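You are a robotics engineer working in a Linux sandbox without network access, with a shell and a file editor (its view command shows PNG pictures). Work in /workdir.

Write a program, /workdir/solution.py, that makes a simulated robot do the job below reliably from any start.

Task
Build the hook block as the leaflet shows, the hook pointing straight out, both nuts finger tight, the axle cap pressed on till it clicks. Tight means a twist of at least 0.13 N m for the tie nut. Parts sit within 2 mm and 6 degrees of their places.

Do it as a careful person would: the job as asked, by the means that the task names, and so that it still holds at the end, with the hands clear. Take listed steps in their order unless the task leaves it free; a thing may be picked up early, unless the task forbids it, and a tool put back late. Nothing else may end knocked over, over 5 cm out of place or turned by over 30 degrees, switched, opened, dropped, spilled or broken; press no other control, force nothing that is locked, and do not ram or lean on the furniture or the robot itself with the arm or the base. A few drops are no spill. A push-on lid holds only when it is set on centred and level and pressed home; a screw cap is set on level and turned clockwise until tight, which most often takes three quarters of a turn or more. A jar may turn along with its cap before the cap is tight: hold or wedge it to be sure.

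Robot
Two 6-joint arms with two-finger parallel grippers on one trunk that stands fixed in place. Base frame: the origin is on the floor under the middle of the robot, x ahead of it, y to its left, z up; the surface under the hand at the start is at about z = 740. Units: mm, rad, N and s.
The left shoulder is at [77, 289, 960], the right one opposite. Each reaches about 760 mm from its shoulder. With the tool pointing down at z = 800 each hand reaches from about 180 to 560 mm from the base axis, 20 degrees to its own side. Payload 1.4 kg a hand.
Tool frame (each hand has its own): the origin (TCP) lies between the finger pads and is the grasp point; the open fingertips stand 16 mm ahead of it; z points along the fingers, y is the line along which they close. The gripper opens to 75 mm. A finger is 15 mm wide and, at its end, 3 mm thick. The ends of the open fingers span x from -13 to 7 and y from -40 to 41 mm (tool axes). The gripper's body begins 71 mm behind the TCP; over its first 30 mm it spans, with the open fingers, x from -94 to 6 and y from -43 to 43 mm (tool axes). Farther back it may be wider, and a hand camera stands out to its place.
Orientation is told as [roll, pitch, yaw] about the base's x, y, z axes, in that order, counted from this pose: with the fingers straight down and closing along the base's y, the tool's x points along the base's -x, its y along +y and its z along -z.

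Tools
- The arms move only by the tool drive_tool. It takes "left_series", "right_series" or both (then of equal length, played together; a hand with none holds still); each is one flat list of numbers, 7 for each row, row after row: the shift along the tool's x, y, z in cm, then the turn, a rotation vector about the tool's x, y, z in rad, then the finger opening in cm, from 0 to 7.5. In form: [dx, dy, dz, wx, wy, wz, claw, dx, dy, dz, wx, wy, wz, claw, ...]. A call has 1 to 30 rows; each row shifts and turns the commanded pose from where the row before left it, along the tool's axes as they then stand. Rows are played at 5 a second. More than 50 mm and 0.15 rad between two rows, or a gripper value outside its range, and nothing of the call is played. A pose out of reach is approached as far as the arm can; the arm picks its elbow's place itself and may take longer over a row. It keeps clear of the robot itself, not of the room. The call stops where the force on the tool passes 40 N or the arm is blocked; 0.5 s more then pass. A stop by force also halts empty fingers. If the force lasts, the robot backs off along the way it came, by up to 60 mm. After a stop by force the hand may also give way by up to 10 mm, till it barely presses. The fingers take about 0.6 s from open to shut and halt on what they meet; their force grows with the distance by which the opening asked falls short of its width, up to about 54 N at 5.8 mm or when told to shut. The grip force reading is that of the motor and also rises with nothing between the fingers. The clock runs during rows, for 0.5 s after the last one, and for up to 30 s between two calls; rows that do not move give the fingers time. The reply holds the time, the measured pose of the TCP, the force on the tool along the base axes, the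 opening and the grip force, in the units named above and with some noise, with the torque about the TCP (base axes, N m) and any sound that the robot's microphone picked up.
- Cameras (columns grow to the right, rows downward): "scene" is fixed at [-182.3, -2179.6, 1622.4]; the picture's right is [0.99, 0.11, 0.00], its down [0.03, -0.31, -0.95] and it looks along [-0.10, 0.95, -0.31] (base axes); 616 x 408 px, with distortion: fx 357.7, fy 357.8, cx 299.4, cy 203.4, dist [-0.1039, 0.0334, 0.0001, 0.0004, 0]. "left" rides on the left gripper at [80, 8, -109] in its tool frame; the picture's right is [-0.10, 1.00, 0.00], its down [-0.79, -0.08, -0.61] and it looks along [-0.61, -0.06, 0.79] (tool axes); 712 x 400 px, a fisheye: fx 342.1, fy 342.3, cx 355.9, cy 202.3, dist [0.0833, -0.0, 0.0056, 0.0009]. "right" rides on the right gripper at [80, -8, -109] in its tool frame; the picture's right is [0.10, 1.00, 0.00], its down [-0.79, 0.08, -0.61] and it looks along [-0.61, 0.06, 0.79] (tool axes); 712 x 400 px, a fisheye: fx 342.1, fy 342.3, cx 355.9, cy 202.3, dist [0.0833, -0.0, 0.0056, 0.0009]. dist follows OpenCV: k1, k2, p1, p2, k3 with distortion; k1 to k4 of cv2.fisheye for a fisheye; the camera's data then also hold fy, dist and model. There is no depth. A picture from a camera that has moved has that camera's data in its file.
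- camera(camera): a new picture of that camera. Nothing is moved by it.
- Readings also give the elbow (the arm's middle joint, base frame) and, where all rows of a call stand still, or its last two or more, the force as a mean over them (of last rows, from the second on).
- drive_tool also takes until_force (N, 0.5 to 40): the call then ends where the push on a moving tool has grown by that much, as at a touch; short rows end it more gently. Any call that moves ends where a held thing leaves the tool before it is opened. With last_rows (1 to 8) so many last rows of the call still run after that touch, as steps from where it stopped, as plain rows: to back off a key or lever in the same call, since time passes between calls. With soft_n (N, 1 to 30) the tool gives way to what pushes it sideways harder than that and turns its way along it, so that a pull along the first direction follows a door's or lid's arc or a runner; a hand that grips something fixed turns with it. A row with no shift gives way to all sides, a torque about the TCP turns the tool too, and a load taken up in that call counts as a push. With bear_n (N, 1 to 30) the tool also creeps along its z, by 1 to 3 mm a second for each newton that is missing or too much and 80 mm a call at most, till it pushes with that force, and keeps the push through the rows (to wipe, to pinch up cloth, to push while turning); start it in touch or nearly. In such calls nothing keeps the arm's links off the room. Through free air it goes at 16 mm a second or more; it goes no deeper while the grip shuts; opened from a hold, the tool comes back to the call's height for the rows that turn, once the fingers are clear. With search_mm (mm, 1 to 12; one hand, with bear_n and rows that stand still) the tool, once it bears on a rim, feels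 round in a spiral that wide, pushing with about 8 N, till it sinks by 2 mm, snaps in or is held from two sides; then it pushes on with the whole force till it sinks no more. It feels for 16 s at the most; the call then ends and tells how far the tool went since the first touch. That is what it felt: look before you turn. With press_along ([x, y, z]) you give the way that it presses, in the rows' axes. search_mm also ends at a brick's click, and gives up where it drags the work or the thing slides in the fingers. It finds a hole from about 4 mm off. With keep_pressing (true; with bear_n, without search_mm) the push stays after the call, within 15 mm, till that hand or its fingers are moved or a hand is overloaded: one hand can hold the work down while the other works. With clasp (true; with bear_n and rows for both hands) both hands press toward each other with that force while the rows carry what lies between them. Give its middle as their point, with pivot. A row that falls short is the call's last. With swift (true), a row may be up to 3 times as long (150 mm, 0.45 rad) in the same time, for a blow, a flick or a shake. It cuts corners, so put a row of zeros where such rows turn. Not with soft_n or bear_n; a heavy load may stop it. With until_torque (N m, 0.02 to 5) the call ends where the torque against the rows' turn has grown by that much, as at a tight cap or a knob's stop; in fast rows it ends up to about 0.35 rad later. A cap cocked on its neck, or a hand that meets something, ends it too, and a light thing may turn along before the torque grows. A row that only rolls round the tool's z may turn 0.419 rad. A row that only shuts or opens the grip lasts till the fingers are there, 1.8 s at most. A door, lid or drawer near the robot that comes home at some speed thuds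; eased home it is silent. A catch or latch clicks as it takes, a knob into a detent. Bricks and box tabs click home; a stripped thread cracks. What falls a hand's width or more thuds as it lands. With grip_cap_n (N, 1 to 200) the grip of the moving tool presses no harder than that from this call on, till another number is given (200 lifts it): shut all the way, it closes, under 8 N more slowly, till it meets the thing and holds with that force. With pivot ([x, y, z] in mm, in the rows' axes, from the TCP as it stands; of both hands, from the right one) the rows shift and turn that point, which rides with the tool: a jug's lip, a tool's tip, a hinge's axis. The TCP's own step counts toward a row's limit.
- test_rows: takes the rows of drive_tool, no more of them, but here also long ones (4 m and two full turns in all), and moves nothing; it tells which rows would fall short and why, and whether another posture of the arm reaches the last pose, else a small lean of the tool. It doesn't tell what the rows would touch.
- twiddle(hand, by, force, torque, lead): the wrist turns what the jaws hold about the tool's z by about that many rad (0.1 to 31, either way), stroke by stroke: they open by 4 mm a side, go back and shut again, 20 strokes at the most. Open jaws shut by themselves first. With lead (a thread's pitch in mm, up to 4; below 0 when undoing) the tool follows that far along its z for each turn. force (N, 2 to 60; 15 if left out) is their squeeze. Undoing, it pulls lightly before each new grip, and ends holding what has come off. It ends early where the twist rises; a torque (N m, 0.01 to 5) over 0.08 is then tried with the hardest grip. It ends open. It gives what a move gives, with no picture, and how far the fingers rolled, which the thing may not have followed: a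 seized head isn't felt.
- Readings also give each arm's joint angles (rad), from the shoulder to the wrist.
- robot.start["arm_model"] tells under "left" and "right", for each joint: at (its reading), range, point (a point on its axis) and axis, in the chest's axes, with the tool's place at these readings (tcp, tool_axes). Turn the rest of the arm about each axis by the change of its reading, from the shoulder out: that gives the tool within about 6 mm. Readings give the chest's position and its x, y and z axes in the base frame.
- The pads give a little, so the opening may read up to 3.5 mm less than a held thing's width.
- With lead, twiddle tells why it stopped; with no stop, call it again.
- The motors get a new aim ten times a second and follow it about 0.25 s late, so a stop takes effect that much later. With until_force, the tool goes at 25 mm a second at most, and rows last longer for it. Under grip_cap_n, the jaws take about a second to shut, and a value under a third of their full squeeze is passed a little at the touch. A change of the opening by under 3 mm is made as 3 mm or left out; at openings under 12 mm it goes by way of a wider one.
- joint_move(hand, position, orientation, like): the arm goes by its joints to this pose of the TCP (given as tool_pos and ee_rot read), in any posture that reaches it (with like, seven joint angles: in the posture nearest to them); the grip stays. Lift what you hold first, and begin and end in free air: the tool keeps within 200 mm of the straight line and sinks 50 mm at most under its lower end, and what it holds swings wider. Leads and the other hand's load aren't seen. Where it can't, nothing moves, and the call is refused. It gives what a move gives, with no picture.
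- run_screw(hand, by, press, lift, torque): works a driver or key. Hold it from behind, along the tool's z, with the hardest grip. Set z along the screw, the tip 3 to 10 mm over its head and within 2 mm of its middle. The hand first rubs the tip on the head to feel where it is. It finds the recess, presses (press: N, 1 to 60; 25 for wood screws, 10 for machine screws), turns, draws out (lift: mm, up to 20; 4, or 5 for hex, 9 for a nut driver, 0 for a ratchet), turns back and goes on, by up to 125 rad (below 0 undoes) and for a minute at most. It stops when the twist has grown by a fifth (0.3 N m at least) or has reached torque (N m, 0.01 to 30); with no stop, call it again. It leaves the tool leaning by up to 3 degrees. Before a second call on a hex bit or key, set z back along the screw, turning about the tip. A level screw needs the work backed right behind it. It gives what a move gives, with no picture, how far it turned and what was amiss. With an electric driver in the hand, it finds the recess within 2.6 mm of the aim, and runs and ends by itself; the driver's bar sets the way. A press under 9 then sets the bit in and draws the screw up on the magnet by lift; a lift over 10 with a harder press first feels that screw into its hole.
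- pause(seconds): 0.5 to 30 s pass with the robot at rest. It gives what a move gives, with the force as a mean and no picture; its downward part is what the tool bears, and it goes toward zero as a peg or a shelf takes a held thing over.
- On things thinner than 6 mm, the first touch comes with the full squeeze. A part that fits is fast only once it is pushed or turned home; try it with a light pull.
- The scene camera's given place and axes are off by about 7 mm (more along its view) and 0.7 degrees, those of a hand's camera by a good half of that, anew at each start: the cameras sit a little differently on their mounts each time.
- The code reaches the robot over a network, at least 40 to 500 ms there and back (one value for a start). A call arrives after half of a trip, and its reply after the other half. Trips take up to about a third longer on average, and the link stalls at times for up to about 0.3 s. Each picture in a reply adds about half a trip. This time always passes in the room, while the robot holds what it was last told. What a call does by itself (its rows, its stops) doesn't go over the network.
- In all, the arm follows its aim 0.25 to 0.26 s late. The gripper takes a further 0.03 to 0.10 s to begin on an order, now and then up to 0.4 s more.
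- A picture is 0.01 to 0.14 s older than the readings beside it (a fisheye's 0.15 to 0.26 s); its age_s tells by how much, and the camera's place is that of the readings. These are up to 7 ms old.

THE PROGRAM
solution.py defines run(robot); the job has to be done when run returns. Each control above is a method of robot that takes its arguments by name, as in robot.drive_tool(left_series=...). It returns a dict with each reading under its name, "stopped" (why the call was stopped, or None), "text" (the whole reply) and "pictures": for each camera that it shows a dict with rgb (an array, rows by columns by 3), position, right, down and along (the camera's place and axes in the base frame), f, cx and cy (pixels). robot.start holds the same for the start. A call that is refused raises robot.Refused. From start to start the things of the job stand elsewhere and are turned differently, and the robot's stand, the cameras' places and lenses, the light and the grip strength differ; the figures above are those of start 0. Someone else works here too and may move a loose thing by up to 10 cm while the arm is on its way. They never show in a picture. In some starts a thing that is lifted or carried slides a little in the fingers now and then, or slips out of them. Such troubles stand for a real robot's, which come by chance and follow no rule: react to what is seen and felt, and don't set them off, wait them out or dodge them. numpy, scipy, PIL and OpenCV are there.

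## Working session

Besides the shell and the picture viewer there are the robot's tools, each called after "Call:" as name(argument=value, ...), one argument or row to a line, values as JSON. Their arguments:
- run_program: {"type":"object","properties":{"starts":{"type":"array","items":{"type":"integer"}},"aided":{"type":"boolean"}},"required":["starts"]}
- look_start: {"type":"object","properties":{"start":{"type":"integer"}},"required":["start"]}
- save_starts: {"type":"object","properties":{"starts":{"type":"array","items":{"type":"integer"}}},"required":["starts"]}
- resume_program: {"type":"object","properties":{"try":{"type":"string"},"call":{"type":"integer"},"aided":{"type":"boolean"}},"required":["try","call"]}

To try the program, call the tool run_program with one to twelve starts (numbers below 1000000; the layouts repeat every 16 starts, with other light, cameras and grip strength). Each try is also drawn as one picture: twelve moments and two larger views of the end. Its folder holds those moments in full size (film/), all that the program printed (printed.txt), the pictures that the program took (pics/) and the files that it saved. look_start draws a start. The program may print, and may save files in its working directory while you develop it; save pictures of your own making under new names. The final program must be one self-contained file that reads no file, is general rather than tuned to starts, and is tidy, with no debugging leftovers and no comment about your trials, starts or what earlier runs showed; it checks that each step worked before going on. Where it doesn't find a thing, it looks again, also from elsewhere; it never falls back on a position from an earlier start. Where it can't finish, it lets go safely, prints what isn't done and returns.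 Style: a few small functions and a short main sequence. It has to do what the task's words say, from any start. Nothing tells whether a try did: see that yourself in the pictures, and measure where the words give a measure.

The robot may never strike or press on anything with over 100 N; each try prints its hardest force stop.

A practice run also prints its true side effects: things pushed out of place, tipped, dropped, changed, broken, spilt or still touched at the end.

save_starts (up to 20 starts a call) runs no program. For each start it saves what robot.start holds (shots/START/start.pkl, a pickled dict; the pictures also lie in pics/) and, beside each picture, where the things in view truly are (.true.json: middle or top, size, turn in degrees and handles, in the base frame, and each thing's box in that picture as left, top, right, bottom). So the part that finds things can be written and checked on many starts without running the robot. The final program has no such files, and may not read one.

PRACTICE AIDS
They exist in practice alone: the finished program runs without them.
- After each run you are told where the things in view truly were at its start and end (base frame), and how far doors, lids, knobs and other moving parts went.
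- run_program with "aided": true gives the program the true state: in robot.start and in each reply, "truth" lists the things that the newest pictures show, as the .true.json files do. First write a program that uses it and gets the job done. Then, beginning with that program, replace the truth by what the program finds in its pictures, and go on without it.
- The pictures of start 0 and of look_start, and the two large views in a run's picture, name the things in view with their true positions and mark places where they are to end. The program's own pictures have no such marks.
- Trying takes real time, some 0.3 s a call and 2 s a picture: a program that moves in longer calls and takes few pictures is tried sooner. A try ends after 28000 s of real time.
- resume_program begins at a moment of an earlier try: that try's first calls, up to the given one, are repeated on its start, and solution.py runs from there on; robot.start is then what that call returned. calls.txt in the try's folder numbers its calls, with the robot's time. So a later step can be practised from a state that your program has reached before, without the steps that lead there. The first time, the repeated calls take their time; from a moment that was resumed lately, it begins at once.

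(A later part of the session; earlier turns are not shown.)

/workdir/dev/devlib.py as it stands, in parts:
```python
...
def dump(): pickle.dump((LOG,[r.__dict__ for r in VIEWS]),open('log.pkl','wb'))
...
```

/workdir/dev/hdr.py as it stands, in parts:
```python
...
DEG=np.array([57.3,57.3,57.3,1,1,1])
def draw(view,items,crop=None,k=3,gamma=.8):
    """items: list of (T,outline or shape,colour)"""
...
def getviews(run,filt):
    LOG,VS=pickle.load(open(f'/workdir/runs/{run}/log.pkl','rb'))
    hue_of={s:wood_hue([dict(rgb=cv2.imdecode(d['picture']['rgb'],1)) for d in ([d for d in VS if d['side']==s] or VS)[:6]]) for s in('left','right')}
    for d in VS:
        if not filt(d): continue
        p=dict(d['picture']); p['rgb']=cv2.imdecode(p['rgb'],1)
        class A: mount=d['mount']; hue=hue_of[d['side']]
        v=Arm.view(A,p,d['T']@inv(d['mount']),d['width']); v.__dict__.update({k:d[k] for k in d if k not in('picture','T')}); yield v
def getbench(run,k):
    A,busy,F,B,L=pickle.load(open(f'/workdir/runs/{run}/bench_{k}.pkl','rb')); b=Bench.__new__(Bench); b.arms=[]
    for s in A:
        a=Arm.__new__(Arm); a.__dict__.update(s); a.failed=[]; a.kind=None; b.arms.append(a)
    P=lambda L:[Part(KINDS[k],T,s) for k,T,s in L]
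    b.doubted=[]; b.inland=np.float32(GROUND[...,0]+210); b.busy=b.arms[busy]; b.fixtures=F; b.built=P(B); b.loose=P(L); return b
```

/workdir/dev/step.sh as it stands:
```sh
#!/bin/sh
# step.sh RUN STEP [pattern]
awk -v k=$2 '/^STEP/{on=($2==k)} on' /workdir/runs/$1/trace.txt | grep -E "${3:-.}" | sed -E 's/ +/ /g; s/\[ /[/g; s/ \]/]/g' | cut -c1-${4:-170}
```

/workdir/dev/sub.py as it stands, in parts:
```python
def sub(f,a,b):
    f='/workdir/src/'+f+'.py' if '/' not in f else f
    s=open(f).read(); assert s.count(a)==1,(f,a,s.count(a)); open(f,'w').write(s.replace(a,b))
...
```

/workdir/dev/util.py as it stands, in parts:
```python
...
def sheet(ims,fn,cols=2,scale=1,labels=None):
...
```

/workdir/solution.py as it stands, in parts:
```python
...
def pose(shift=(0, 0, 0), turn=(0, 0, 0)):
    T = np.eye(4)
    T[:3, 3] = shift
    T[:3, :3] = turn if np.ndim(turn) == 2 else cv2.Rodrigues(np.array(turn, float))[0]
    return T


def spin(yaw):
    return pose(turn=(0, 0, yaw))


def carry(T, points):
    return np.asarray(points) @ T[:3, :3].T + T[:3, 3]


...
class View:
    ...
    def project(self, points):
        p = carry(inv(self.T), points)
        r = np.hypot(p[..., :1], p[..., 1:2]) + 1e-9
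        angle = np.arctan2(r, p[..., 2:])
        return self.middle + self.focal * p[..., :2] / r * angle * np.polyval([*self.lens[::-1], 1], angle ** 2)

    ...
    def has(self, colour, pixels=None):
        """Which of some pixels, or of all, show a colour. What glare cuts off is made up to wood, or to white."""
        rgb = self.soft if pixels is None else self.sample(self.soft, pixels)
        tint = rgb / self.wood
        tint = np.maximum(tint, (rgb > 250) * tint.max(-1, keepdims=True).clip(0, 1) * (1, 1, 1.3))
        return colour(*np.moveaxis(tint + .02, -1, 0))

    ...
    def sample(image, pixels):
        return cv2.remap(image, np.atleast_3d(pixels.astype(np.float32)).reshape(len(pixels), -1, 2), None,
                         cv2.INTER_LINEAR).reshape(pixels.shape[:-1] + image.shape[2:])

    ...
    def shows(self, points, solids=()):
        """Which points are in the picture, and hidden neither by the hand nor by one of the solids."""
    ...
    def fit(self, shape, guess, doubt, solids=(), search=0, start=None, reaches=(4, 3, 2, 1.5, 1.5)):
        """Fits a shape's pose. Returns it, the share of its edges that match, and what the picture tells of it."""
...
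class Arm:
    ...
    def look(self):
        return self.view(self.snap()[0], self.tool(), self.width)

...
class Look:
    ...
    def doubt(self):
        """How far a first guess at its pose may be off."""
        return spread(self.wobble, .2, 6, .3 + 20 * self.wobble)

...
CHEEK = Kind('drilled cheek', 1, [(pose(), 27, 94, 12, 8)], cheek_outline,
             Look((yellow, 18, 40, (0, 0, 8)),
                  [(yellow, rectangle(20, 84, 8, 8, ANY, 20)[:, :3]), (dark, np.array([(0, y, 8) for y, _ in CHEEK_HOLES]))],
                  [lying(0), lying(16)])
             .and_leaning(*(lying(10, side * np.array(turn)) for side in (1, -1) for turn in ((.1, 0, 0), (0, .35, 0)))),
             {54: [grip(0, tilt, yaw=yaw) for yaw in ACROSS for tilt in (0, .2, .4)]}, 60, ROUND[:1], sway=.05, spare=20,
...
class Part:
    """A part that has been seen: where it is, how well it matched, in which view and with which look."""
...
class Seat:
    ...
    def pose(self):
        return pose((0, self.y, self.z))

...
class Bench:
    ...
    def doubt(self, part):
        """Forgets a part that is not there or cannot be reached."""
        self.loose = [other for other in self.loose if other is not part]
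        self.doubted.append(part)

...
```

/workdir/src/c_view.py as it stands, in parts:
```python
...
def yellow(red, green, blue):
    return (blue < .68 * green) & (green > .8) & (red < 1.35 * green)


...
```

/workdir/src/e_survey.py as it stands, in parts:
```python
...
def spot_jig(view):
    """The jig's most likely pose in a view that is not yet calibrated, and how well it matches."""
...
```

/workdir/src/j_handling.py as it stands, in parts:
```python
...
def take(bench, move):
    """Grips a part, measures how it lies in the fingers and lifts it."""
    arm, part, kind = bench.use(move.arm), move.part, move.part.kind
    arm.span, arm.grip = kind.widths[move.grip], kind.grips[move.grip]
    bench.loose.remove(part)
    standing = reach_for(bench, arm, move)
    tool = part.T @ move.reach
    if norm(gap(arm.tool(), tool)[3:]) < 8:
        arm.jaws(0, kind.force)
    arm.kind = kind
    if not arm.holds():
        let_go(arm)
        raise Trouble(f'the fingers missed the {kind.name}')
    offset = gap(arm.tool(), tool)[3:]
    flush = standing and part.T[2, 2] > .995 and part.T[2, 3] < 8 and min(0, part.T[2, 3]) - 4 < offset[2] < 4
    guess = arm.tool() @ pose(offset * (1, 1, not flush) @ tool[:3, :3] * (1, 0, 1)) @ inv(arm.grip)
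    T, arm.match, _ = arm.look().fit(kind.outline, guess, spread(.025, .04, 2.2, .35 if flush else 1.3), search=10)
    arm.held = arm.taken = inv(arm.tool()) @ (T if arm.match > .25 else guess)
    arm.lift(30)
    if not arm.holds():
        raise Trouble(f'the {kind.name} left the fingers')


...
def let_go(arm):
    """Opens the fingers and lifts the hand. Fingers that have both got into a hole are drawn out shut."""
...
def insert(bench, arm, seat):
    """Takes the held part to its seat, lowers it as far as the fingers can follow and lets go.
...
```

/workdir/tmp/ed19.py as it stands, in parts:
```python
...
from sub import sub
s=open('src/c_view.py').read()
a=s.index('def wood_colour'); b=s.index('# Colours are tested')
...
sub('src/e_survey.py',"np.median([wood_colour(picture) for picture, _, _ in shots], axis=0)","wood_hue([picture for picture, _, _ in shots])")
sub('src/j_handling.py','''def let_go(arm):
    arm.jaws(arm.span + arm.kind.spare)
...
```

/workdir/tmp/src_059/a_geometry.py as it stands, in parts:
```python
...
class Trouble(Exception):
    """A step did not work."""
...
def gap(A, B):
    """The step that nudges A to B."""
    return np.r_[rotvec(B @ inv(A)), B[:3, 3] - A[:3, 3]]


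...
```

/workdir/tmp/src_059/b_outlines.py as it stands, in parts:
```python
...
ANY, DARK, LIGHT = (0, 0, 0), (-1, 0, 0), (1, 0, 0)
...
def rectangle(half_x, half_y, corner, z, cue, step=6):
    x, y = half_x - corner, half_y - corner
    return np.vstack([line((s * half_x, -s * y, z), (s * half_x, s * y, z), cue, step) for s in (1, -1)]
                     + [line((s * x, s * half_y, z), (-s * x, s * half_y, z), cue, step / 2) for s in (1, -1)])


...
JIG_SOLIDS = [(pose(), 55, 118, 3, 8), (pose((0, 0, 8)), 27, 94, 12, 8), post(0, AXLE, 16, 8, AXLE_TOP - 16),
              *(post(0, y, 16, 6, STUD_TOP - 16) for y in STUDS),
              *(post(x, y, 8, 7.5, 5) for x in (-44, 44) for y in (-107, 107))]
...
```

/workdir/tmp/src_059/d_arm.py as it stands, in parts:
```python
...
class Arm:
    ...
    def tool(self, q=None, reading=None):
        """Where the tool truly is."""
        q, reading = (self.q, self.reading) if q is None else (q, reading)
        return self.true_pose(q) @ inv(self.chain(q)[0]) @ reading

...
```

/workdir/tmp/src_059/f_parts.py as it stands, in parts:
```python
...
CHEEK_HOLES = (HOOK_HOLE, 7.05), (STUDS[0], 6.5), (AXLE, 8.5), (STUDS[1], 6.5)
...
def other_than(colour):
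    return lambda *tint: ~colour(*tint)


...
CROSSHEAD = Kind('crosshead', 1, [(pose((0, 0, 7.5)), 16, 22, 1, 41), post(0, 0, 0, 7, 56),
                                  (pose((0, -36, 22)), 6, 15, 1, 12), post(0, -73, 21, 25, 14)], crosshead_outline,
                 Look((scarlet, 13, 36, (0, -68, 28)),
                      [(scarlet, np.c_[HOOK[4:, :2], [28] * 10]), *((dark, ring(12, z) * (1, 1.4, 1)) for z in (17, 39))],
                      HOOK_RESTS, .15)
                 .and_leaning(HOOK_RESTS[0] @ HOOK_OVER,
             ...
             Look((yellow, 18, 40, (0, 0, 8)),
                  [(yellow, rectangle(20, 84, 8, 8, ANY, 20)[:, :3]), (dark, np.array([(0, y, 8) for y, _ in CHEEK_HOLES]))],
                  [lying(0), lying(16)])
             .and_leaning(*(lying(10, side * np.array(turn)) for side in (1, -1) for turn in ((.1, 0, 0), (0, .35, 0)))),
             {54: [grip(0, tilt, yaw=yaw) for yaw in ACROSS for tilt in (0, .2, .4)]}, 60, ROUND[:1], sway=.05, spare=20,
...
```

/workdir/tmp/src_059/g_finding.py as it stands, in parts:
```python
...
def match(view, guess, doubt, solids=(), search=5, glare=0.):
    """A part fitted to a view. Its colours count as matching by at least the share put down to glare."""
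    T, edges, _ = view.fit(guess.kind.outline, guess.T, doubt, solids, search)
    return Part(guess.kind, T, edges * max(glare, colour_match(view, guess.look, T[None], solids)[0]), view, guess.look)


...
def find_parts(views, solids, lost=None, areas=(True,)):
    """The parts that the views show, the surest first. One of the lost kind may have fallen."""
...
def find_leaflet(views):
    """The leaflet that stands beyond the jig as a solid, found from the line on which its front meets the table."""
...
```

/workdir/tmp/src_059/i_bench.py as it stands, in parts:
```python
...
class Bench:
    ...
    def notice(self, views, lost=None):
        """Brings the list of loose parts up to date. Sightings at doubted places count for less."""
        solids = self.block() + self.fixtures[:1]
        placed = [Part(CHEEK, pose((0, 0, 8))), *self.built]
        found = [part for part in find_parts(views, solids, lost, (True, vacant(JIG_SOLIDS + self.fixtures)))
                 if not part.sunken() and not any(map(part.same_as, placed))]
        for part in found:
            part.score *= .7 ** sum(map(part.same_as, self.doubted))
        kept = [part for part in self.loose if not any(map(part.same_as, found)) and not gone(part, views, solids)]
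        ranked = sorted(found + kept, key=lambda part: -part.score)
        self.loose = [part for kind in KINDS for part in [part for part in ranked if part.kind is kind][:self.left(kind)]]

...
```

View /workdir/tmp/a.png

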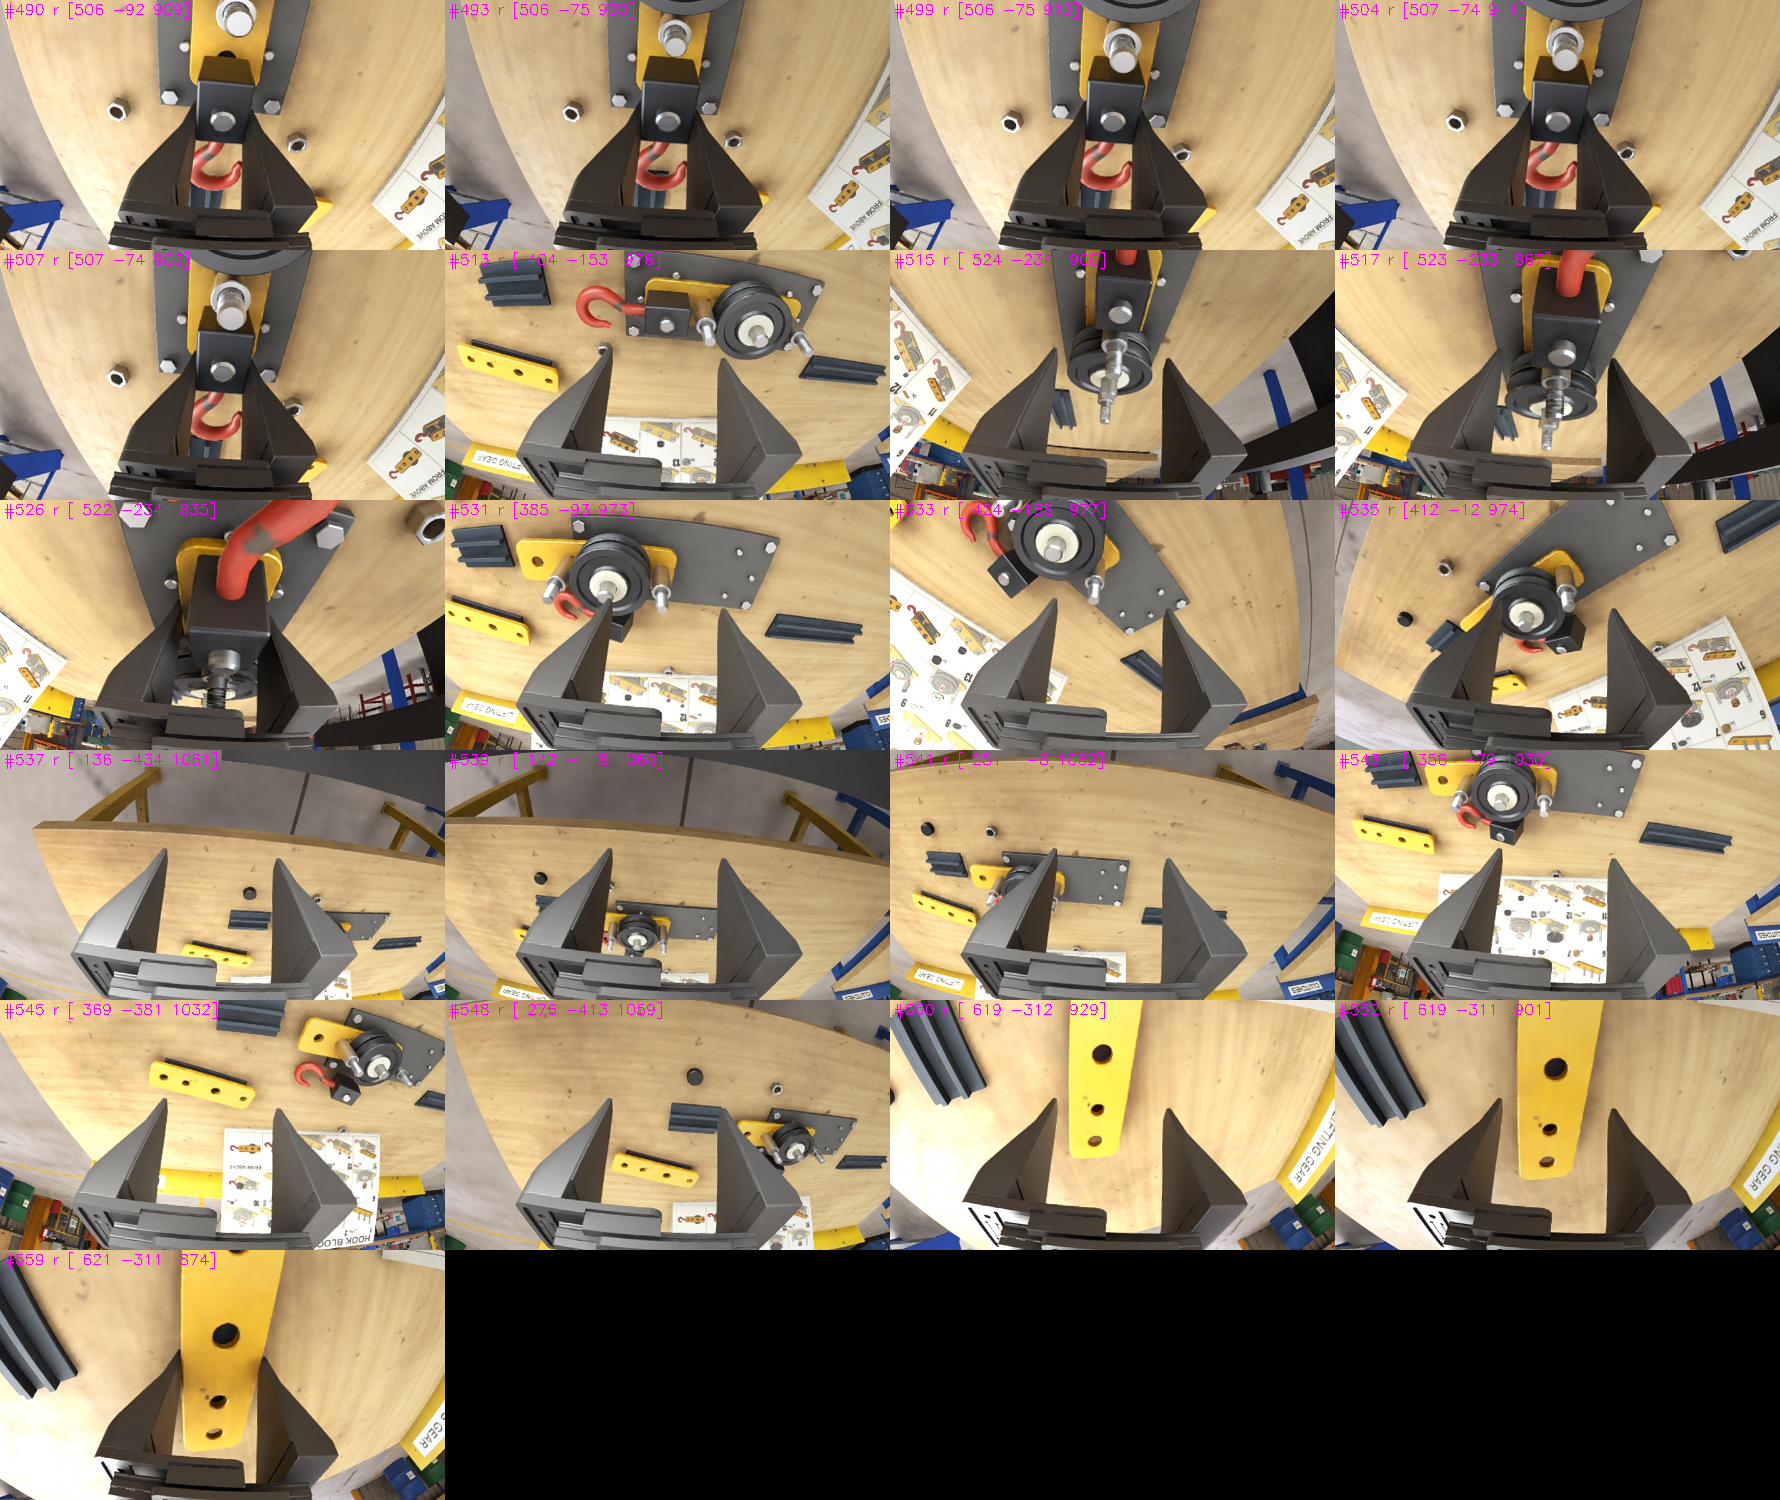

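```bash
cd /workdir; for r in runs/058_start* runs/065_start*; do echo $r $(grep LOOSE $r/trace.txt | python3 -c "
import sys
L=eval(sys.stdin.read()[6:]); print(' '.join('%s%d'%(l[0].split()[-1][:2],round(l[4]*100)) for l in L))"); done; grep -n "JIG_SOLIDS =" -A3 src/b_outlines.py; grep -n "def slab" -A14 src/b_outlines.py
cat > tmp/w8.py <<'E'
exec(open('/workdir/dev/hdr.py').read())
run=sys.argv[1]
V=list(getviews(run,lambda d:d['tag'].split()[0] in('calibrate','<listcomp>','survey') and len(d['tag'].split())==1))
print(len(V),[(v.tag,v.side[0]) for v in V][:3])
V=[v for v in V if v.side=='right'][-9:]+[v for v in V if v.side=='left'][-9:]
pickle.dump(V,open('tmp/V.pkl','wb'))
tr_=[t for v in V for t in v.truth or []]
J=np.array([*[t for t in tr_ if t['name']=='studded cheek'][0]['centre'][:2],740.]); t=[t for t in tr_ if t['name']=='drilled cheek'][0]
T=pose(np.array(t['centre'])-J-(0,0,4))@spin(np.radians(t['yaw']+90)); ims=[];L=[]
for v in V:
    if v.shows(T[None,:3,3])[0]:
        p=Part(CHEEK,T); F,e,_=v.fit(CHEEK.outline,T,p.look.doubt(),JIG_SOLIDS,6)
        cs=[v.has(c,v.project(carry(F,pts))).mean() for c,pts in p.look.marks]
        px=np.median(v.sample(v.soft,v.project(carry(F,p.look.marks[0][1]))),0)
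        print(v.side,'d %.0f edges %.2f'%(norm(v.T[:3,3]-T[:3,3]),e),np.round(cs,2),'wood',v.wood.round(),'px',px,(px/v.wood).round(2))
        ims.append(draw(v,[(F,CHEEK.outline,(255,0,255))],110,2))
sheet(ims,'tmp/a.png',4)
E
python3 tmp/w8.py 065_start1059
```

```text
runs/058_start205 wa80 wa80 wa74 bu55 bu53 sh77 sh69 sp75 sp72 cr68 ch76 nu70 nu70 ca74
runs/058_start209 wa80 wa79 wa78 bu63 bu62 sh79 sh78 sp75 sp74 cr58 ch80 nu73 nu69 ca72
runs/058_start215 wa82 wa81 wa79 bu65 bu62 sh77 sh77 sp76 sp75 cr66 ch78 nu72 nu67 ca70
runs/058_start260 wa80 wa80 wa76 bu56 bu50 sh74 sh70 sp70 sp62 cr56 ch73 nu76 nu74 ca67
runs/058_start261 wa81 wa80 wa78 bu65 sh79 sh78 sp72 sp71 cr62 ch75 nu68 nu66 ca72
runs/058_start262 wa80 wa79 wa79 bu60 bu57 sh76 sh73 sp76 sp69 cr68 ch75 nu72 nu70 ca70
runs/058_start264 wa81 wa79 wa79 bu62 bu56 sh77 sh77 sp75 sp66 cr65 ch70 nu77 nu72 ca73
runs/058_start265 wa81 wa80 wa79 bu56 bu55 sh77 sh77 sp76 sp69 cr53 ch77 nu74 nu72 ca68
runs/058_start266 wa78 wa76 wa76 bu62 bu61 sh77 sh67 sp77 sp74 cr52 ch77 nu73 nu72 ca73
runs/058_start269 wa80 wa80 wa79 bu57 bu55 sh78 sh70 sp75 sp71 cr63 ch75 nu71 nu70 ca71
runs/058_start270 wa79 wa79 wa78 bu65 bu62 sh73 sh68 sp77 sp70 cr66 ch69 nu74 nu63 ca73
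runs/058_start271 wa80 wa80 wa79 bu70 bu53 sh71 sh70 sp76 sp74 cr42 ch54 nu74 nu72 ca71
runs/065_start1014 wa80 wa80 wa79 bu67 bu64 sh80 sh74 sp78 sp77 cr67 ch78 nu72 nu72 ca75
runs/065_start1017 wa81 wa80 wa80 bu57 bu53 sh77 sh75 sp73 sp68 cr35 ch71 nu74 nu71 ca70
runs/065_start1022 wa80 wa80 wa78 bu61 bu57 sh74 sh67 sp78 sp72 cr66 ch74 nu76 nu67 ca70
runs/065_start1038 wa78 wa78 wa72 bu60 bu57 sh70 sh67 sp76 sp68 cr64 ch64 nu75 nu63 ca69
runs/065_start1044 wa81 wa80 wa80 bu58 bu50 sh76 sh76 sp71 sp67 cr54 ch75 nu75 nu72 ca72
runs/065_start1047 wa80 wa77 wa67 bu65 bu53 sh77 sh77 sp77 sp75 cr66 ch78 nu70 nu69 ca74
runs/065_start1050 wa77 wa76 wa73 bu67 bu65 sh74 sh69 sp77 sp75 cr51 ch78 nu73 nu69 ca72
runs/065_start1059 wa80 wa80 wa70 bu63 bu59 sh78 sh75 sp75 sp71 cr66 ch35 nu72 nu71 ca72
runs/065_start278 wa81 wa79 wa79 bu65 bu61 sh77 sh74 sp78 sp72 cr69 ch76 nu75 nu72 ca70
runs/065_start279 wa80 wa79 wa79 bu68 bu59 sh79 sh77 sp74 sp72 cr62 ch75 nu73 nu70 ca73
68:JIG_SOLIDS = [(pose(), 55, 118, 3, 8), (pose((0, 0, 8)), 27, 94, 12, 8), post(0, AXLE, 16, 8, AXLE_TOP - 16),
69-              *(post(0, y, 16, 6, STUD_TOP - 16) for y in STUDS),
70-              *(post(x, y, 8, 7.5, 5) for x in (-44, 44) for y in (-107, 107))]
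71-
52:def slab(half_x, half_y, corner, z, near_z, cue, eye):
53-    """The edges of a plate. Those towards the eye show a little lower than the others."""
54-    outline = rectangle(half_x, half_y, corner, z, cue)
55-    outline[facing(outline, eye), 2] = near_z
56-    return outline
57-
58-
59-def jig_outline(eye):
60-    parts = [slab(55.15, 118, 4, 6.8, 1.3, DARK, eye), slab(27.1, 94, 13, 15.5, 14.8, LIGHT, eye),
61-             circle(0, HOOK_HOLE, 15.4, 7.05, DARK, 16)]
62-    parts += [circle(x, y, 11.9, 6.7, LIGHT, 12) for x in (-44, 44) for y in (-107, 107)]
63-    for y, radius, top in (STUDS[0], 5.9, STUD_TOP), (STUDS[1], 5.9, STUD_TOP), (AXLE, 7.9, AXLE_TOP):
64-        parts += [flanks(0, y, CHEEK_TOP + 8, top - 3, radius, eye), circle(0, y, top + .2, radius - 1.25, ANY, 16)]
65-    return np.vstack(parts)
66-
66 [('calibrate ', 'r'), ('calibrate ', 'r'), ('calibrate ', 'r')]
right d 624 edges 0.76 [0.5 0. ] wood [218. 188. 136.] px [255. 254. 125.] [1.17 1.35 0.92]
right d 500 edges 0.73 [0.5  0.25] wood [240. 207. 150.] px [255.  255.  124.5] [1.06 1.23 0.83]
right d 381 edges 0.63 [0.85 0.75] wood [243. 210. 152.] px [254.  245.5 111. ] [1.04 1.17 0.73]
right d 464 edges 0.63 [0.   0.25] wood [200. 172. 125.] px [255.  248.5 147. ] [1.27 1.44 1.18]
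left d 1001 edges 0.86 [0.25 0.5 ] wood [211. 170. 118.] px [233.5 191.   76. ] [1.11 1.12 0.64]
left d 760 edges 0.75 [0.2 0. ] wood [234. 189. 131.] px [255.  248.5 134. ] [1.09 1.32 1.02]
left d 626 edges 0.72 [0.1 0. ] wood [232. 187. 130.] px [255.  241.5 124. ] [1.1  1.29 0.95]
left d 603 edges 0.65 [0.35 0.5 ] wood [286. 230. 160.] px [254. 254. 117.] [0.89 1.1  0.73]
left d 574 edges 0.61 [0.  0.5] wood [237. 192. 133.] px [254. 237. 127.] [1.07 1.24 0.95]
```

View /workdir/tmp/a.png

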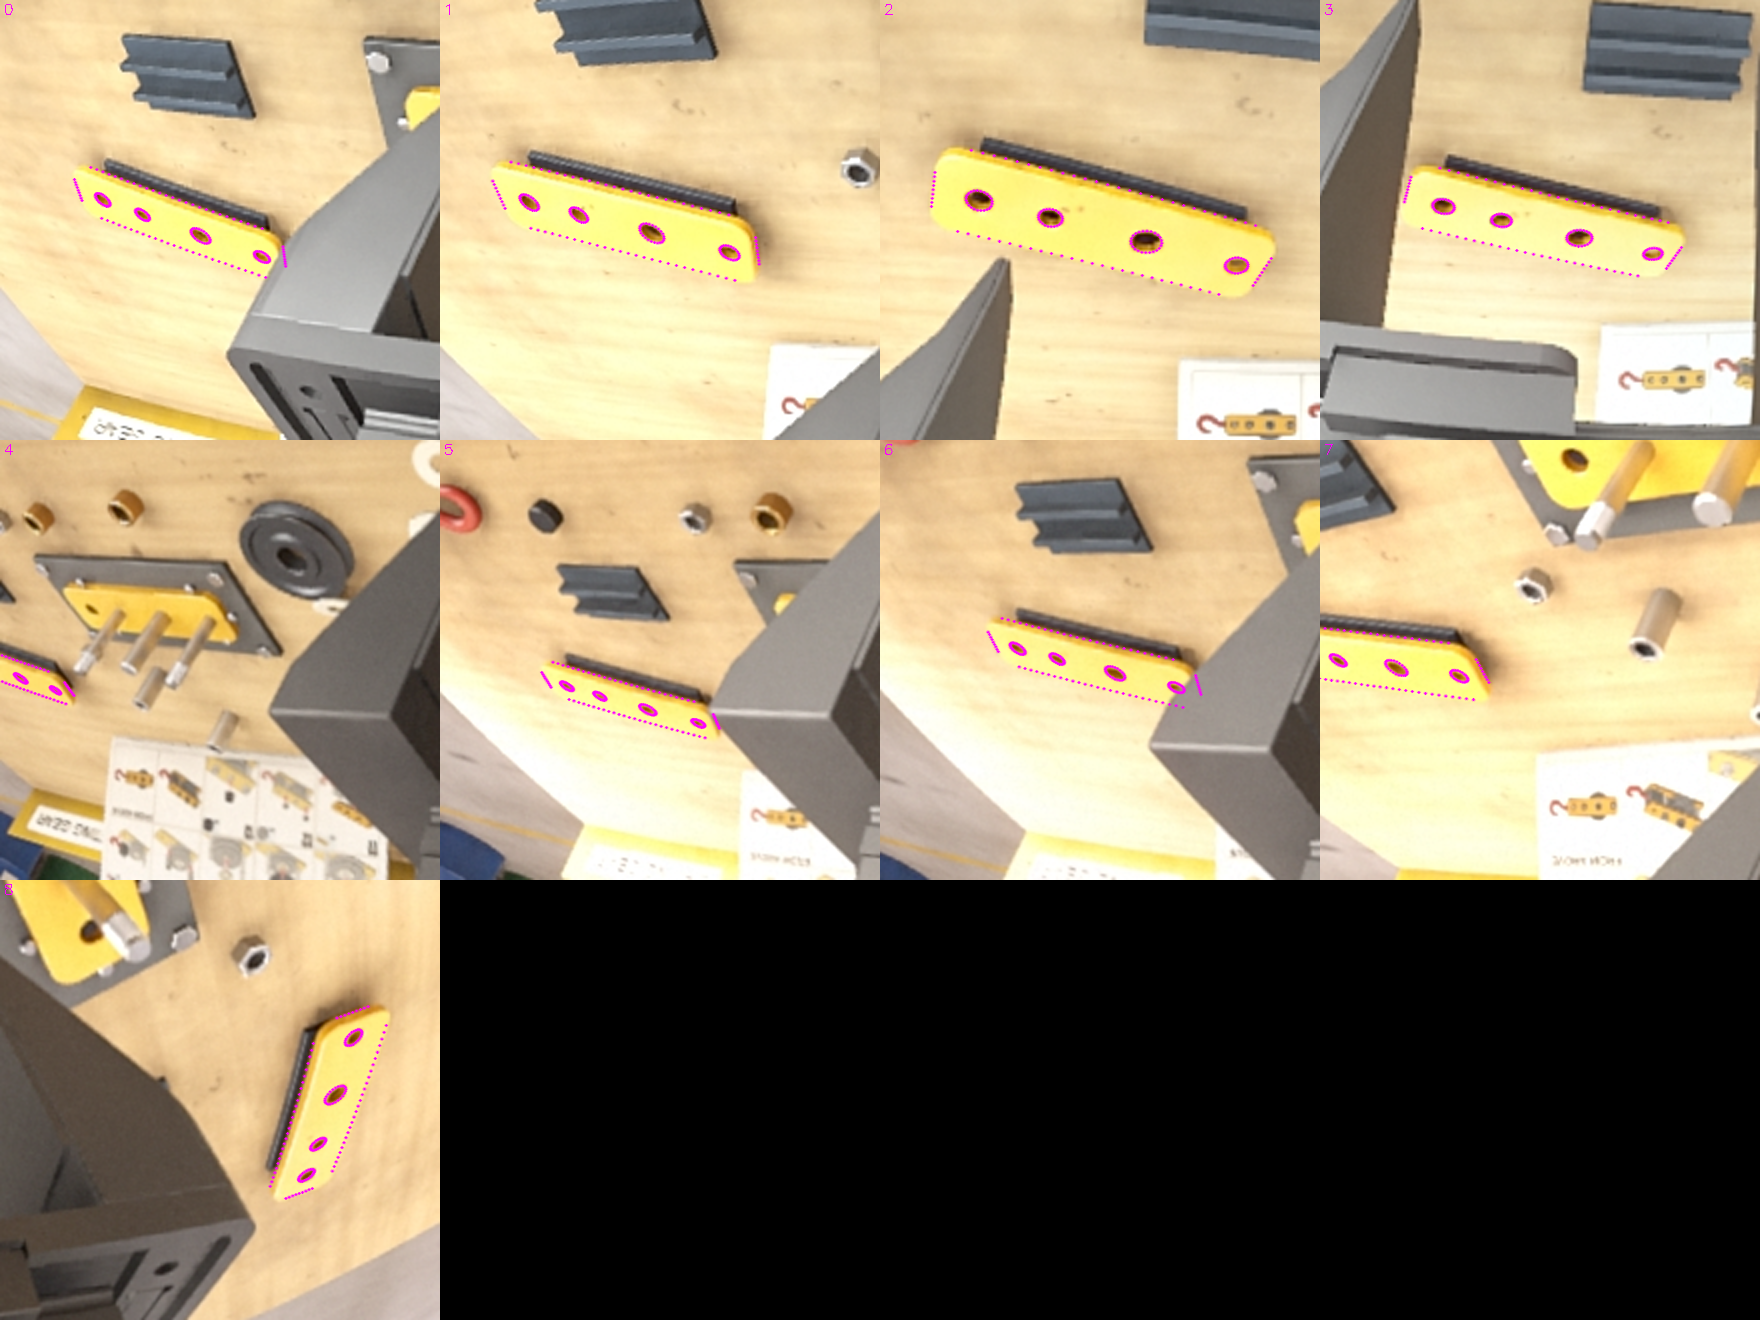

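```bash
cd /workdir
python3 - <<'E'
import glob,re,numpy as np
D={}
for f in sorted(glob.glob('runs/0[4-6]*/trace.txt')):
    k=None
    for l in open(f):
        if l.startswith('STEP'): k=l.split()[2]
        m=re.match(r'\s+took #(\d+) ([\d.]+)',l)
        if m: D.setdefault(k,[]).append((float(m[2]),f.split('/')[1].replace('_start',':')))
for k,v in D.items():
    v.sort(); print(k,len(v),'median',v[len(v)//2][0],v[:6])
E
sh dev/step.sh 065_start1014 12 | head -12 | cut -c1-180; sh dev/step.sh 065_start1014 7 | head -11 | cut -c1-180;  sh dev/step.sh 065_start1014 5 | head -11 | cut -c1-180
```

```text
washer 254 median 0.59 [(0.14, '058:261'), (0.23, '041:53'), (0.26, '047:149'), (0.28, '042:69'), (0.33, '042:74'), (0.33, '043:74')]
bush 175 median 0.55 [(0.0, '065:1047'), (0.31, '065:1047'), (0.34, '058:264'), (0.38, '040:33'), (0.38, '043:98'), (0.38, '047:140')]
sheave 182 median 0.72 [(0.22, '041:55'), (0.55, '042:69'), (0.57, '065:1014'), (0.58, '041:53'), (0.62, '042:69'), (0.63, '041:48')]
spacer 172 median 0.62 [(0.26, '048:206'), (0.26, '065:1014'), (0.37, '043:67'), (0.38, '041:62'), (0.45, '048:237'), (0.46, '042:67')]
crosshead 115 median 0.54 [(0.26, '043:98'), (0.31, '043:98'), (0.35, '040:33'), (0.35, '041:61'), (0.37, '041:52'), (0.37, '041:62')]
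drilled 151 median 0.73 [(0.07, '065:1059'), (0.18, '042:67'), (0.19, '042:67'), (0.21, '041:51'), (0.34, '043:67'), (0.39, '043:83')]
nut 158 median 0.53 [(0.0, '043:71'), (0.0, '048:215'), (0.0, '058:215'), (0.0, '065:1047'), (0.0, '065:279'), (0.25, '041:51')]
axle 74 median 0.63 [(0.33, '042:70'), (0.39, '043:72'), (0.44, '048:200'), (0.45, '048:215'), (0.46, '058:215'), (0.47, '047:173')]
STEP 12 nut ['316380', '263128']
 plan right 5.9 at [-96. -35. -0.] tilts 0.00 0.00 goal [0. 78. 76.] seats
 locate #561 [-96.7 -34.4 0.1] true-est [0.7 0.4 -0.1] tilt 0/0
 locate #563 [-95.8 -34.3 0.] true-est [-0.1 0.3 -0.] tilt 0/0
 press3 #567 tip [-95. -35.2 -0.5] load [-95.4 -32. -0.3] F [-2.5, -1.6, 5.5] w 32.0 
 jaws0 #568 tip [-96.9 -36.2 -0.9] load [-97.3 -33. -0.6] F [0.6, 2.6, 7.0] w 18.7 
 took #569 0.53 off [-0. -0.4 0.2 -0. 0.1 0.] w 18.7 true-est [0.1 0.8 27.9] tilt 1/0
EVENT #571 thud, thud stopped in row 5 (right hand): the held thing left the tool; the comma
TROUBLE the arm was stopped on its way
 inspect NONE
 notice 6 []
 notice 6 []
STEP 7 spacer ['237344', '237344']
 plan right 5.1 at [-44. -180. -0.] tilts 0.00 0.00 goal [0. -30. 41.] seats
 locate #312 [-45.6 -178.7 -1.2] true-est [1.6 1.6 1.2] tilt 0/0
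 locate #314 [-45.6 -177.5 -0.6] true-est [1.6 0.5 0.6] tilt 0/0
 jaws0 #319 tip [-46.6 -175.7 20.4] load [-45.5 -177.4 20.5] F [-0.6, 0.1, 0.1] w 19.1 
 took #320 0.67 off [-0.1 0.1 0. -1. 0. -1.5] w 19.1 true-est [0.4 0.8 30.] tilt 0/0
EVENT #322 thud stopped in row 6 (right hand): the held thing left the tool; the comma
TROUBLE the arm was stopped on its way
 inspect NONE
 notice 6 [(-58.0, 255.0, -0.0, 0.72, 'true-est [1.3 0.9 0.] tilt 0/0'), (-34.0, -168.0, 10.0, 0.55, 'true-est [0.4 1. 0.] tilt 90/90')]
 plan left 6.5 at [-58. 255. -0.] tilts 0.25 0.25 goal [0. -30. 41.] seats
STEP 5 sheave ['221060', '221060']
 plan left 5.6 at [-147. 269. 0.] tilts 0.20 0.20 goal [0. 24. 67.] seats
 locate #210 [-148.8 269.3 2.3] true-est [2.8 -0.3 -2.3] tilt 0/0
 locate #212 [-148.6 268.9 2.3] true-est [2.6 0.2 -2.3] tilt 0/1
 jaws0 #218 tip [-134.7 289.3 12.6] load [-138.1 292.1 13.8] F [1.7, 0.0, 7.9] w 31.9 
 took #219 0.77 off [-0.8 0.3 -0.1 -0.7 -0.3 -0.1] w 30.2 true-est [5.9 -2. 19.6] tilt 3/2
EVENT #221 None stopped in row 17 (left hand): the held thing left the tool; the comma
TROUBLE the arm was stopped on its way
 inspect NONE
 notice 6 [(-70.0, 119.0, 11.0, 0.55, 'true-est [1. -0.9 -3.2] tilt 12/11')]
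 plan right 5.7 at [-70. 119. 11.] tilts 0.20 0.00 goal [0. 24. 67.] seats
```

```bash
cd /workdir && cat > tmp/ed20.py <<'E'
import sys; sys.path.insert(0,'/workdir/dev')
from sub import sub
sub('src/c_view.py',"(blue < .68 * green) & (green > .8)","(blue < green - .26) & (green > .8)")
sub('src/f_parts.py','''                  [(yellow, rectangle(20, 84, 8, 8, ANY, 20)[:, :3]), (dark, np.array([(0, y, 8) for y, _ in CHEEK_HOLES]))],
''','''                  [(yellow, rectangle(20, 84, 8, 8, ANY, 20)[:, :3]),
                   (other_than(yellow), np.array([(0, y, 8) for y, _ in CHEEK_HOLES]))],
''')
sub('src/i_bench.py',"placed = [Part(CHEEK, pose((0, 0, 8))), *self.built]","placed = [Part(CHEEK, pose((0, y, 8))) for y in range(-80, 81, 40)] + self.built")
sub('src/j_handling.py','''    arm.held = arm.taken = inv(arm.tool()) @ (T if arm.match > .25 else guess)
''','''    if 0 < arm.match < .12:
        let_go(arm)
        bench.doubt(part)
        raise Trouble(f'what the fingers took is no {kind.name}')
    arm.held = arm.taken = inv(arm.tool()) @ (T if arm.match > .25 else guess)
''')
E
python3 tmp/ed20.py; cat > tmp/w9.py <<'E'
exec(open('/workdir/dev/hdr.py').read())
KINDS=(CHEEK,CROSSHEAD)
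for run in sys.argv[1:]:
    V=list(getviews(run,lambda d:d['tag'].split()==['calibrate']))
    V=[v for v in V if v.side=='right'][-9:]+[v for v in V if v.side=='left'][-9:]
    tr_=[t for v in V for t in v.truth or []]
    J=np.array([*[t for t in tr_ if t['name']=='studded cheek'][0]['centre'][:2],740.]); t=[t for t in tr_ if t['name']=='drilled cheek'][0]
    T=pose(np.array(t['centre'])-J-(0,0,4))@spin(np.radians(t['yaw']+90))
    F=find_parts(V,JIG_SOLIDS+find_leaflet(V))
    jig=[round(float(max(spot_jig(v)[1] for v in V[k:k+6])),2) for k in (0,9)]
    print(run,'jig',jig,'leaflet',len(find_leaflet(V)),[(p.kind.name[:2],round(float(p.score),2),*((gap(T,p.T)*DEG)[2:].round().astype(int).tolist() if norm(gap(T,p.T)[3:])<40 else ['at',*p.T[:3,3].round().astype(int).tolist()])) for p in F],flush=True)
E
nproc; (python3 tmp/w9.py 065_start{1059,1047,1050,1014,1044} 058_start{271,264,270} & python3 tmp/w9.py 065_start{1038,1017,1022,278,279} 058_start{260,261}; wait)
```

```text
2
065_start1059 jig [0.84, 0.7] leaflet 0 []Traceback (most recent call last):
  File "/workdir/tmp/w9.py", line 7, in <module>
    J=np.array([*[t for t in tr_ if t['name']=='studded cheek'][0]['centre'][:2],740.]); t=[t for t in tr_ if t['name']=='drilled cheek'][0]
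                 ~~~~~~~~~~~~~~~~~~~~~~~~~~~~~~~~~~~~~~~~~~~~~~^^^
IndexError: list index out of range
Traceback (most recent call last):
  File "/workdir/tmp/w9.py", line 7, in <module>
    J=np.array([*[t for t in tr_ if t['name']=='studded cheek'][0]['centre'][:2],740.]); t=[t for t in tr_ if t['name']=='drilled cheek'][0]
                 ~~~~~~~~~~~~~~~~~~~~~~~~~~~~~~~~~~~~~~~~~~~~~~^^^
IndexError: list index out of range
```

```bash
cd /workdir && cat > tmp/w9.py <<'E'
exec(open('/workdir/dev/hdr.py').read())
import json
KINDS=(CHEEK,CROSSHEAD)
for run in sys.argv[1:]:
    tr_=[]
    def filt(d):
        if len(d['tag'].split())==1 or d['tag'].split()[1] in('washer','bush','sheave','spacer','crosshead'): tr_.extend(d['truth'] or [])
        return d['tag'].split()[0] in('calibrate','<listcomp>','survey') and len(d['tag'].split())==1
    V=list(getviews(run,filt))
    V=[v for v in V if v.side=='right'][-9:]+[v for v in V if v.side=='left'][-9:]
    J=np.array([*[t for t in tr_ if t['name']=='studded cheek'][0]['centre'][:2],740.]); t=[t for t in tr_ if t['name']=='drilled cheek'][0]
    T=pose(np.array(t['centre'])-J-(0,0,4))@spin(np.radians(t['yaw']+90))
    F=find_parts(V,JIG_SOLIDS+find_leaflet(V))
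    jig=[round(float(max(spot_jig(v)[1] for v in V[k:k+6])),2) for k in (0,9)]
    print(run,'jig',jig,'leaflet',len(find_leaflet(V)),'was',int(getbench(run,0).fixtures[0][4]>100),[(p.kind.name[:2],round(float(p.score),2),*((gap(T,p.T)*DEG)[2:].round().astype(int).tolist() if norm(gap(T,p.T)[3:])<40 else ['at',*p.T[:3,3].round().astype(int).tolist()])) for p in F],flush=True)
E
(python3 tmp/w9.py 065_start{1059,1047,1050,1014,1044} 058_start{271,264,270} > tmp/o1 2>&1 & python3 tmp/w9.py 065_start{1038,1017,1022,278,279} 058_start{260,261} >tmp/o2 2>&1; wait); cat tmp/o1 tmp/o2
```

```text
Traceback (most recent call last):
  File "/workdir/tmp/w9.py", line 15, in <module>
    print(run,'jig',jig,'leaflet',len(find_leaflet(V)),'was',int(getbench(run,0).fixtures[0][4]>100),[(p.kind.name[:2],round(float(p.score),2),*((gap(T,p.T)*DEG)[2:].round().astype(int).tolist() if norm(gap(T,p.T)[3:])<40 else ['at',*p.T[:3,3].round().astype(int).tolist()])) for p in F],flush=True)
                                                                 ~~~~~~~~^^^^^^^
  File "<string>", line 43, in getbench
  File "<string>", line 42, in <lambda>
IndexError: tuple index out of range
Traceback (most recent call last):
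  File "/workdir/tmp/w9.py", line 15, in <module>
    print(run,'jig',jig,'leaflet',len(find_leaflet(V)),'was',int(getbench(run,0).fixtures[0][4]>100),[(p.kind.name[:2],round(float(p.score),2),*((gap(T,p.T)*DEG)[2:].round().astype(int).tolist() if norm(gap(T,p.T)[3:])<40 else ['at',*p.T[:3,3].round().astype(int).tolist()])) for p in F],flush=True)
                                                                 ~~~~~~~~^^^^^^^
  File "<string>", line 43, in getbench
  File "<string>", line 42, in <lambda>
IndexError: tuple index out of range
```

```bash
cd /workdir && sed -i "s/int(getbench(run,0).fixtures\[0\]\[4\]>100)/int(pickle.load(open(f'runs\/{run}\/bench_0.pkl','rb'))[2][0][4]>100)/" tmp/w9.py
(python3 tmp/w9.py 065_start{1059,1047,1050,1014,1044} 058_start{271,264,270} > tmp/o1 2>&1 & python3 tmp/w9.py 065_start{1038,1017,1022,278,279} 058_start{260,261} >tmp/o2 2>&1; wait); cat tmp/o1 tmp/o2 | cut -c1-260
```

```text
065_start1059 jig [0.85, 0.72] leaflet 1 was 1 [('cr', 0.66, 'at', -126, -451, 2), ('dr', 0.59, 0, 0, 1, 0), ('dr', 0.49, 'at', -3, 1, 15)]
065_start1047 jig [0.85, 0.7] leaflet 1 was 1 [('dr', 0.78, 0, 0, 0, 0), ('cr', 0.66, 'at', -78, -317, 1), ('dr', 0.52, 'at', -2, 1, 15), ('dr', 0.5, 'at', 124, -282, 16)]
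065_start1050 jig [0.85, 0.87] leaflet 1 was 1 [('dr', 0.78, 0, 0, -1, 0), ('cr', 0.51, 'at', -50, -323, 8), ('dr', 0.5, 'at', -2, 1, 15), ('dr', 0.35, 'at', -2, 49, 16)]
065_start1014 jig [0.84, 0.84] leaflet 1 was 1 [('dr', 0.79, 0, 0, 0, 0), ('cr', 0.67, 'at', 150, -61, 2), ('dr', 0.52, 'at', -2, 0, 15), ('dr', 0.5, 'at', 113, -258, 16)]
065_start1044 jig [0.84, 0.78] leaflet 1 was 1 [('dr', 0.78, 0, -1, 0, 0), ('dr', 0.57, 'at', -2, 1, 15), ('cr', 0.54, 'at', -140, -170, 18), ('dr', 0.37, 'at', -1, 48, 16)]
058_start271 jig [0.84, 0.84] leaflet 1 was 1 [('dr', 0.72, 0, 0, -1, 0), ('dr', 0.49, 'at', -2, 1, 15), ('cr', 0.42, 'at', -38, -382, 3)]
058_start264 jig [0.82, 0.76] leaflet 1 was 1 [('dr', 0.75, 0, -1, 0, 0), ('cr', 0.66, 'at', -130, -166, 2), ('dr', 0.51, 'at', -3, 2, 15), ('dr', 0.43, 'at', 103, -286, 16), ('dr', 0.39, 'at', -2, 49, 16)]
058_start270 jig [0.77, 0.8] leaflet 1 was 1 [('dr', 0.77, 0, 0, 0, 0), ('cr', 0.66, 'at', -20, -191, 2), ('dr', 0.51, 'at', -2, 1, 15), ('dr', 0.43, 'at', 130, -183, 16)]
065_start1038 jig [0.75, 0.74] leaflet 1 was 1 [('dr', 0.72, 0, 0, 0, 0), ('cr', 0.64, 'at', -19, -191, 2), ('dr', 0.52, 'at', -2, 0, 15), ('dr', 0.41, 'at', 130, -183, 16)]
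065_start1017 jig [0.82, 0.74] leaflet 1 was 1 [('dr', 0.75, 0, -1, 0, 0), ('dr', 0.49, 'at', -2, 1, 15), ('dr', 0.43, 'at', 124, -228, 16), ('cr', 0.35, 'at', -118, -382, 2), ('dr', 0.35, 'at', -2, 49, 16)]
065_start1022 jig [0.79, 0.84] leaflet 1 was 1 [('dr', 0.76, 0, 0, 0, 0), ('cr', 0.66, 'at', -19, -191, 1), ('dr', 0.57, 'at', -2, 0, 15), ('dr', 0.44, 'at', 130, -183, 16), ('dr', 0.39, 'at', -2, 49, 16)]
065_start278 jig [0.84, 0.86] leaflet 1 was 1 [('dr', 0.76, 0, 0, 0, 0), ('cr', 0.69, 'at', 149, -61, 2), ('dr', 0.56, 'at', -1, 0, 15)]
065_start279 jig [0.83, 0.81] leaflet 1 was 1 [('dr', 0.75, 0, 0, 0, 0), ('cr', 0.62, 'at', -77, -317, 1), ('dr', 0.54, 'at', -2, 1, 15), ('dr', 0.44, 'at', 124, -282, 16)]
058_start260 jig [0.79, 0.79] leaflet 1 was 1 [('dr', 0.72, 0, -1, 0, 0), ('cr', 0.55, 'at', -140, -170, 18), ('dr', 0.51, 'at', -2, 1, 15), ('dr', 0.41, 'at', -1, 47, 16), ('dr', 0.38, 'at', 88, -280, 16)]
058_start261 jig [0.84, 0.82] leaflet 1 was 1 [('dr', 0.8, 1, 0, 0, 0), ('cr', 0.63, 'at', 88, -108, 1), ('dr', 0.54, 'at', -2, 1, 15), ('dr', 0.5, 'at', 117, -260, 16)]
```

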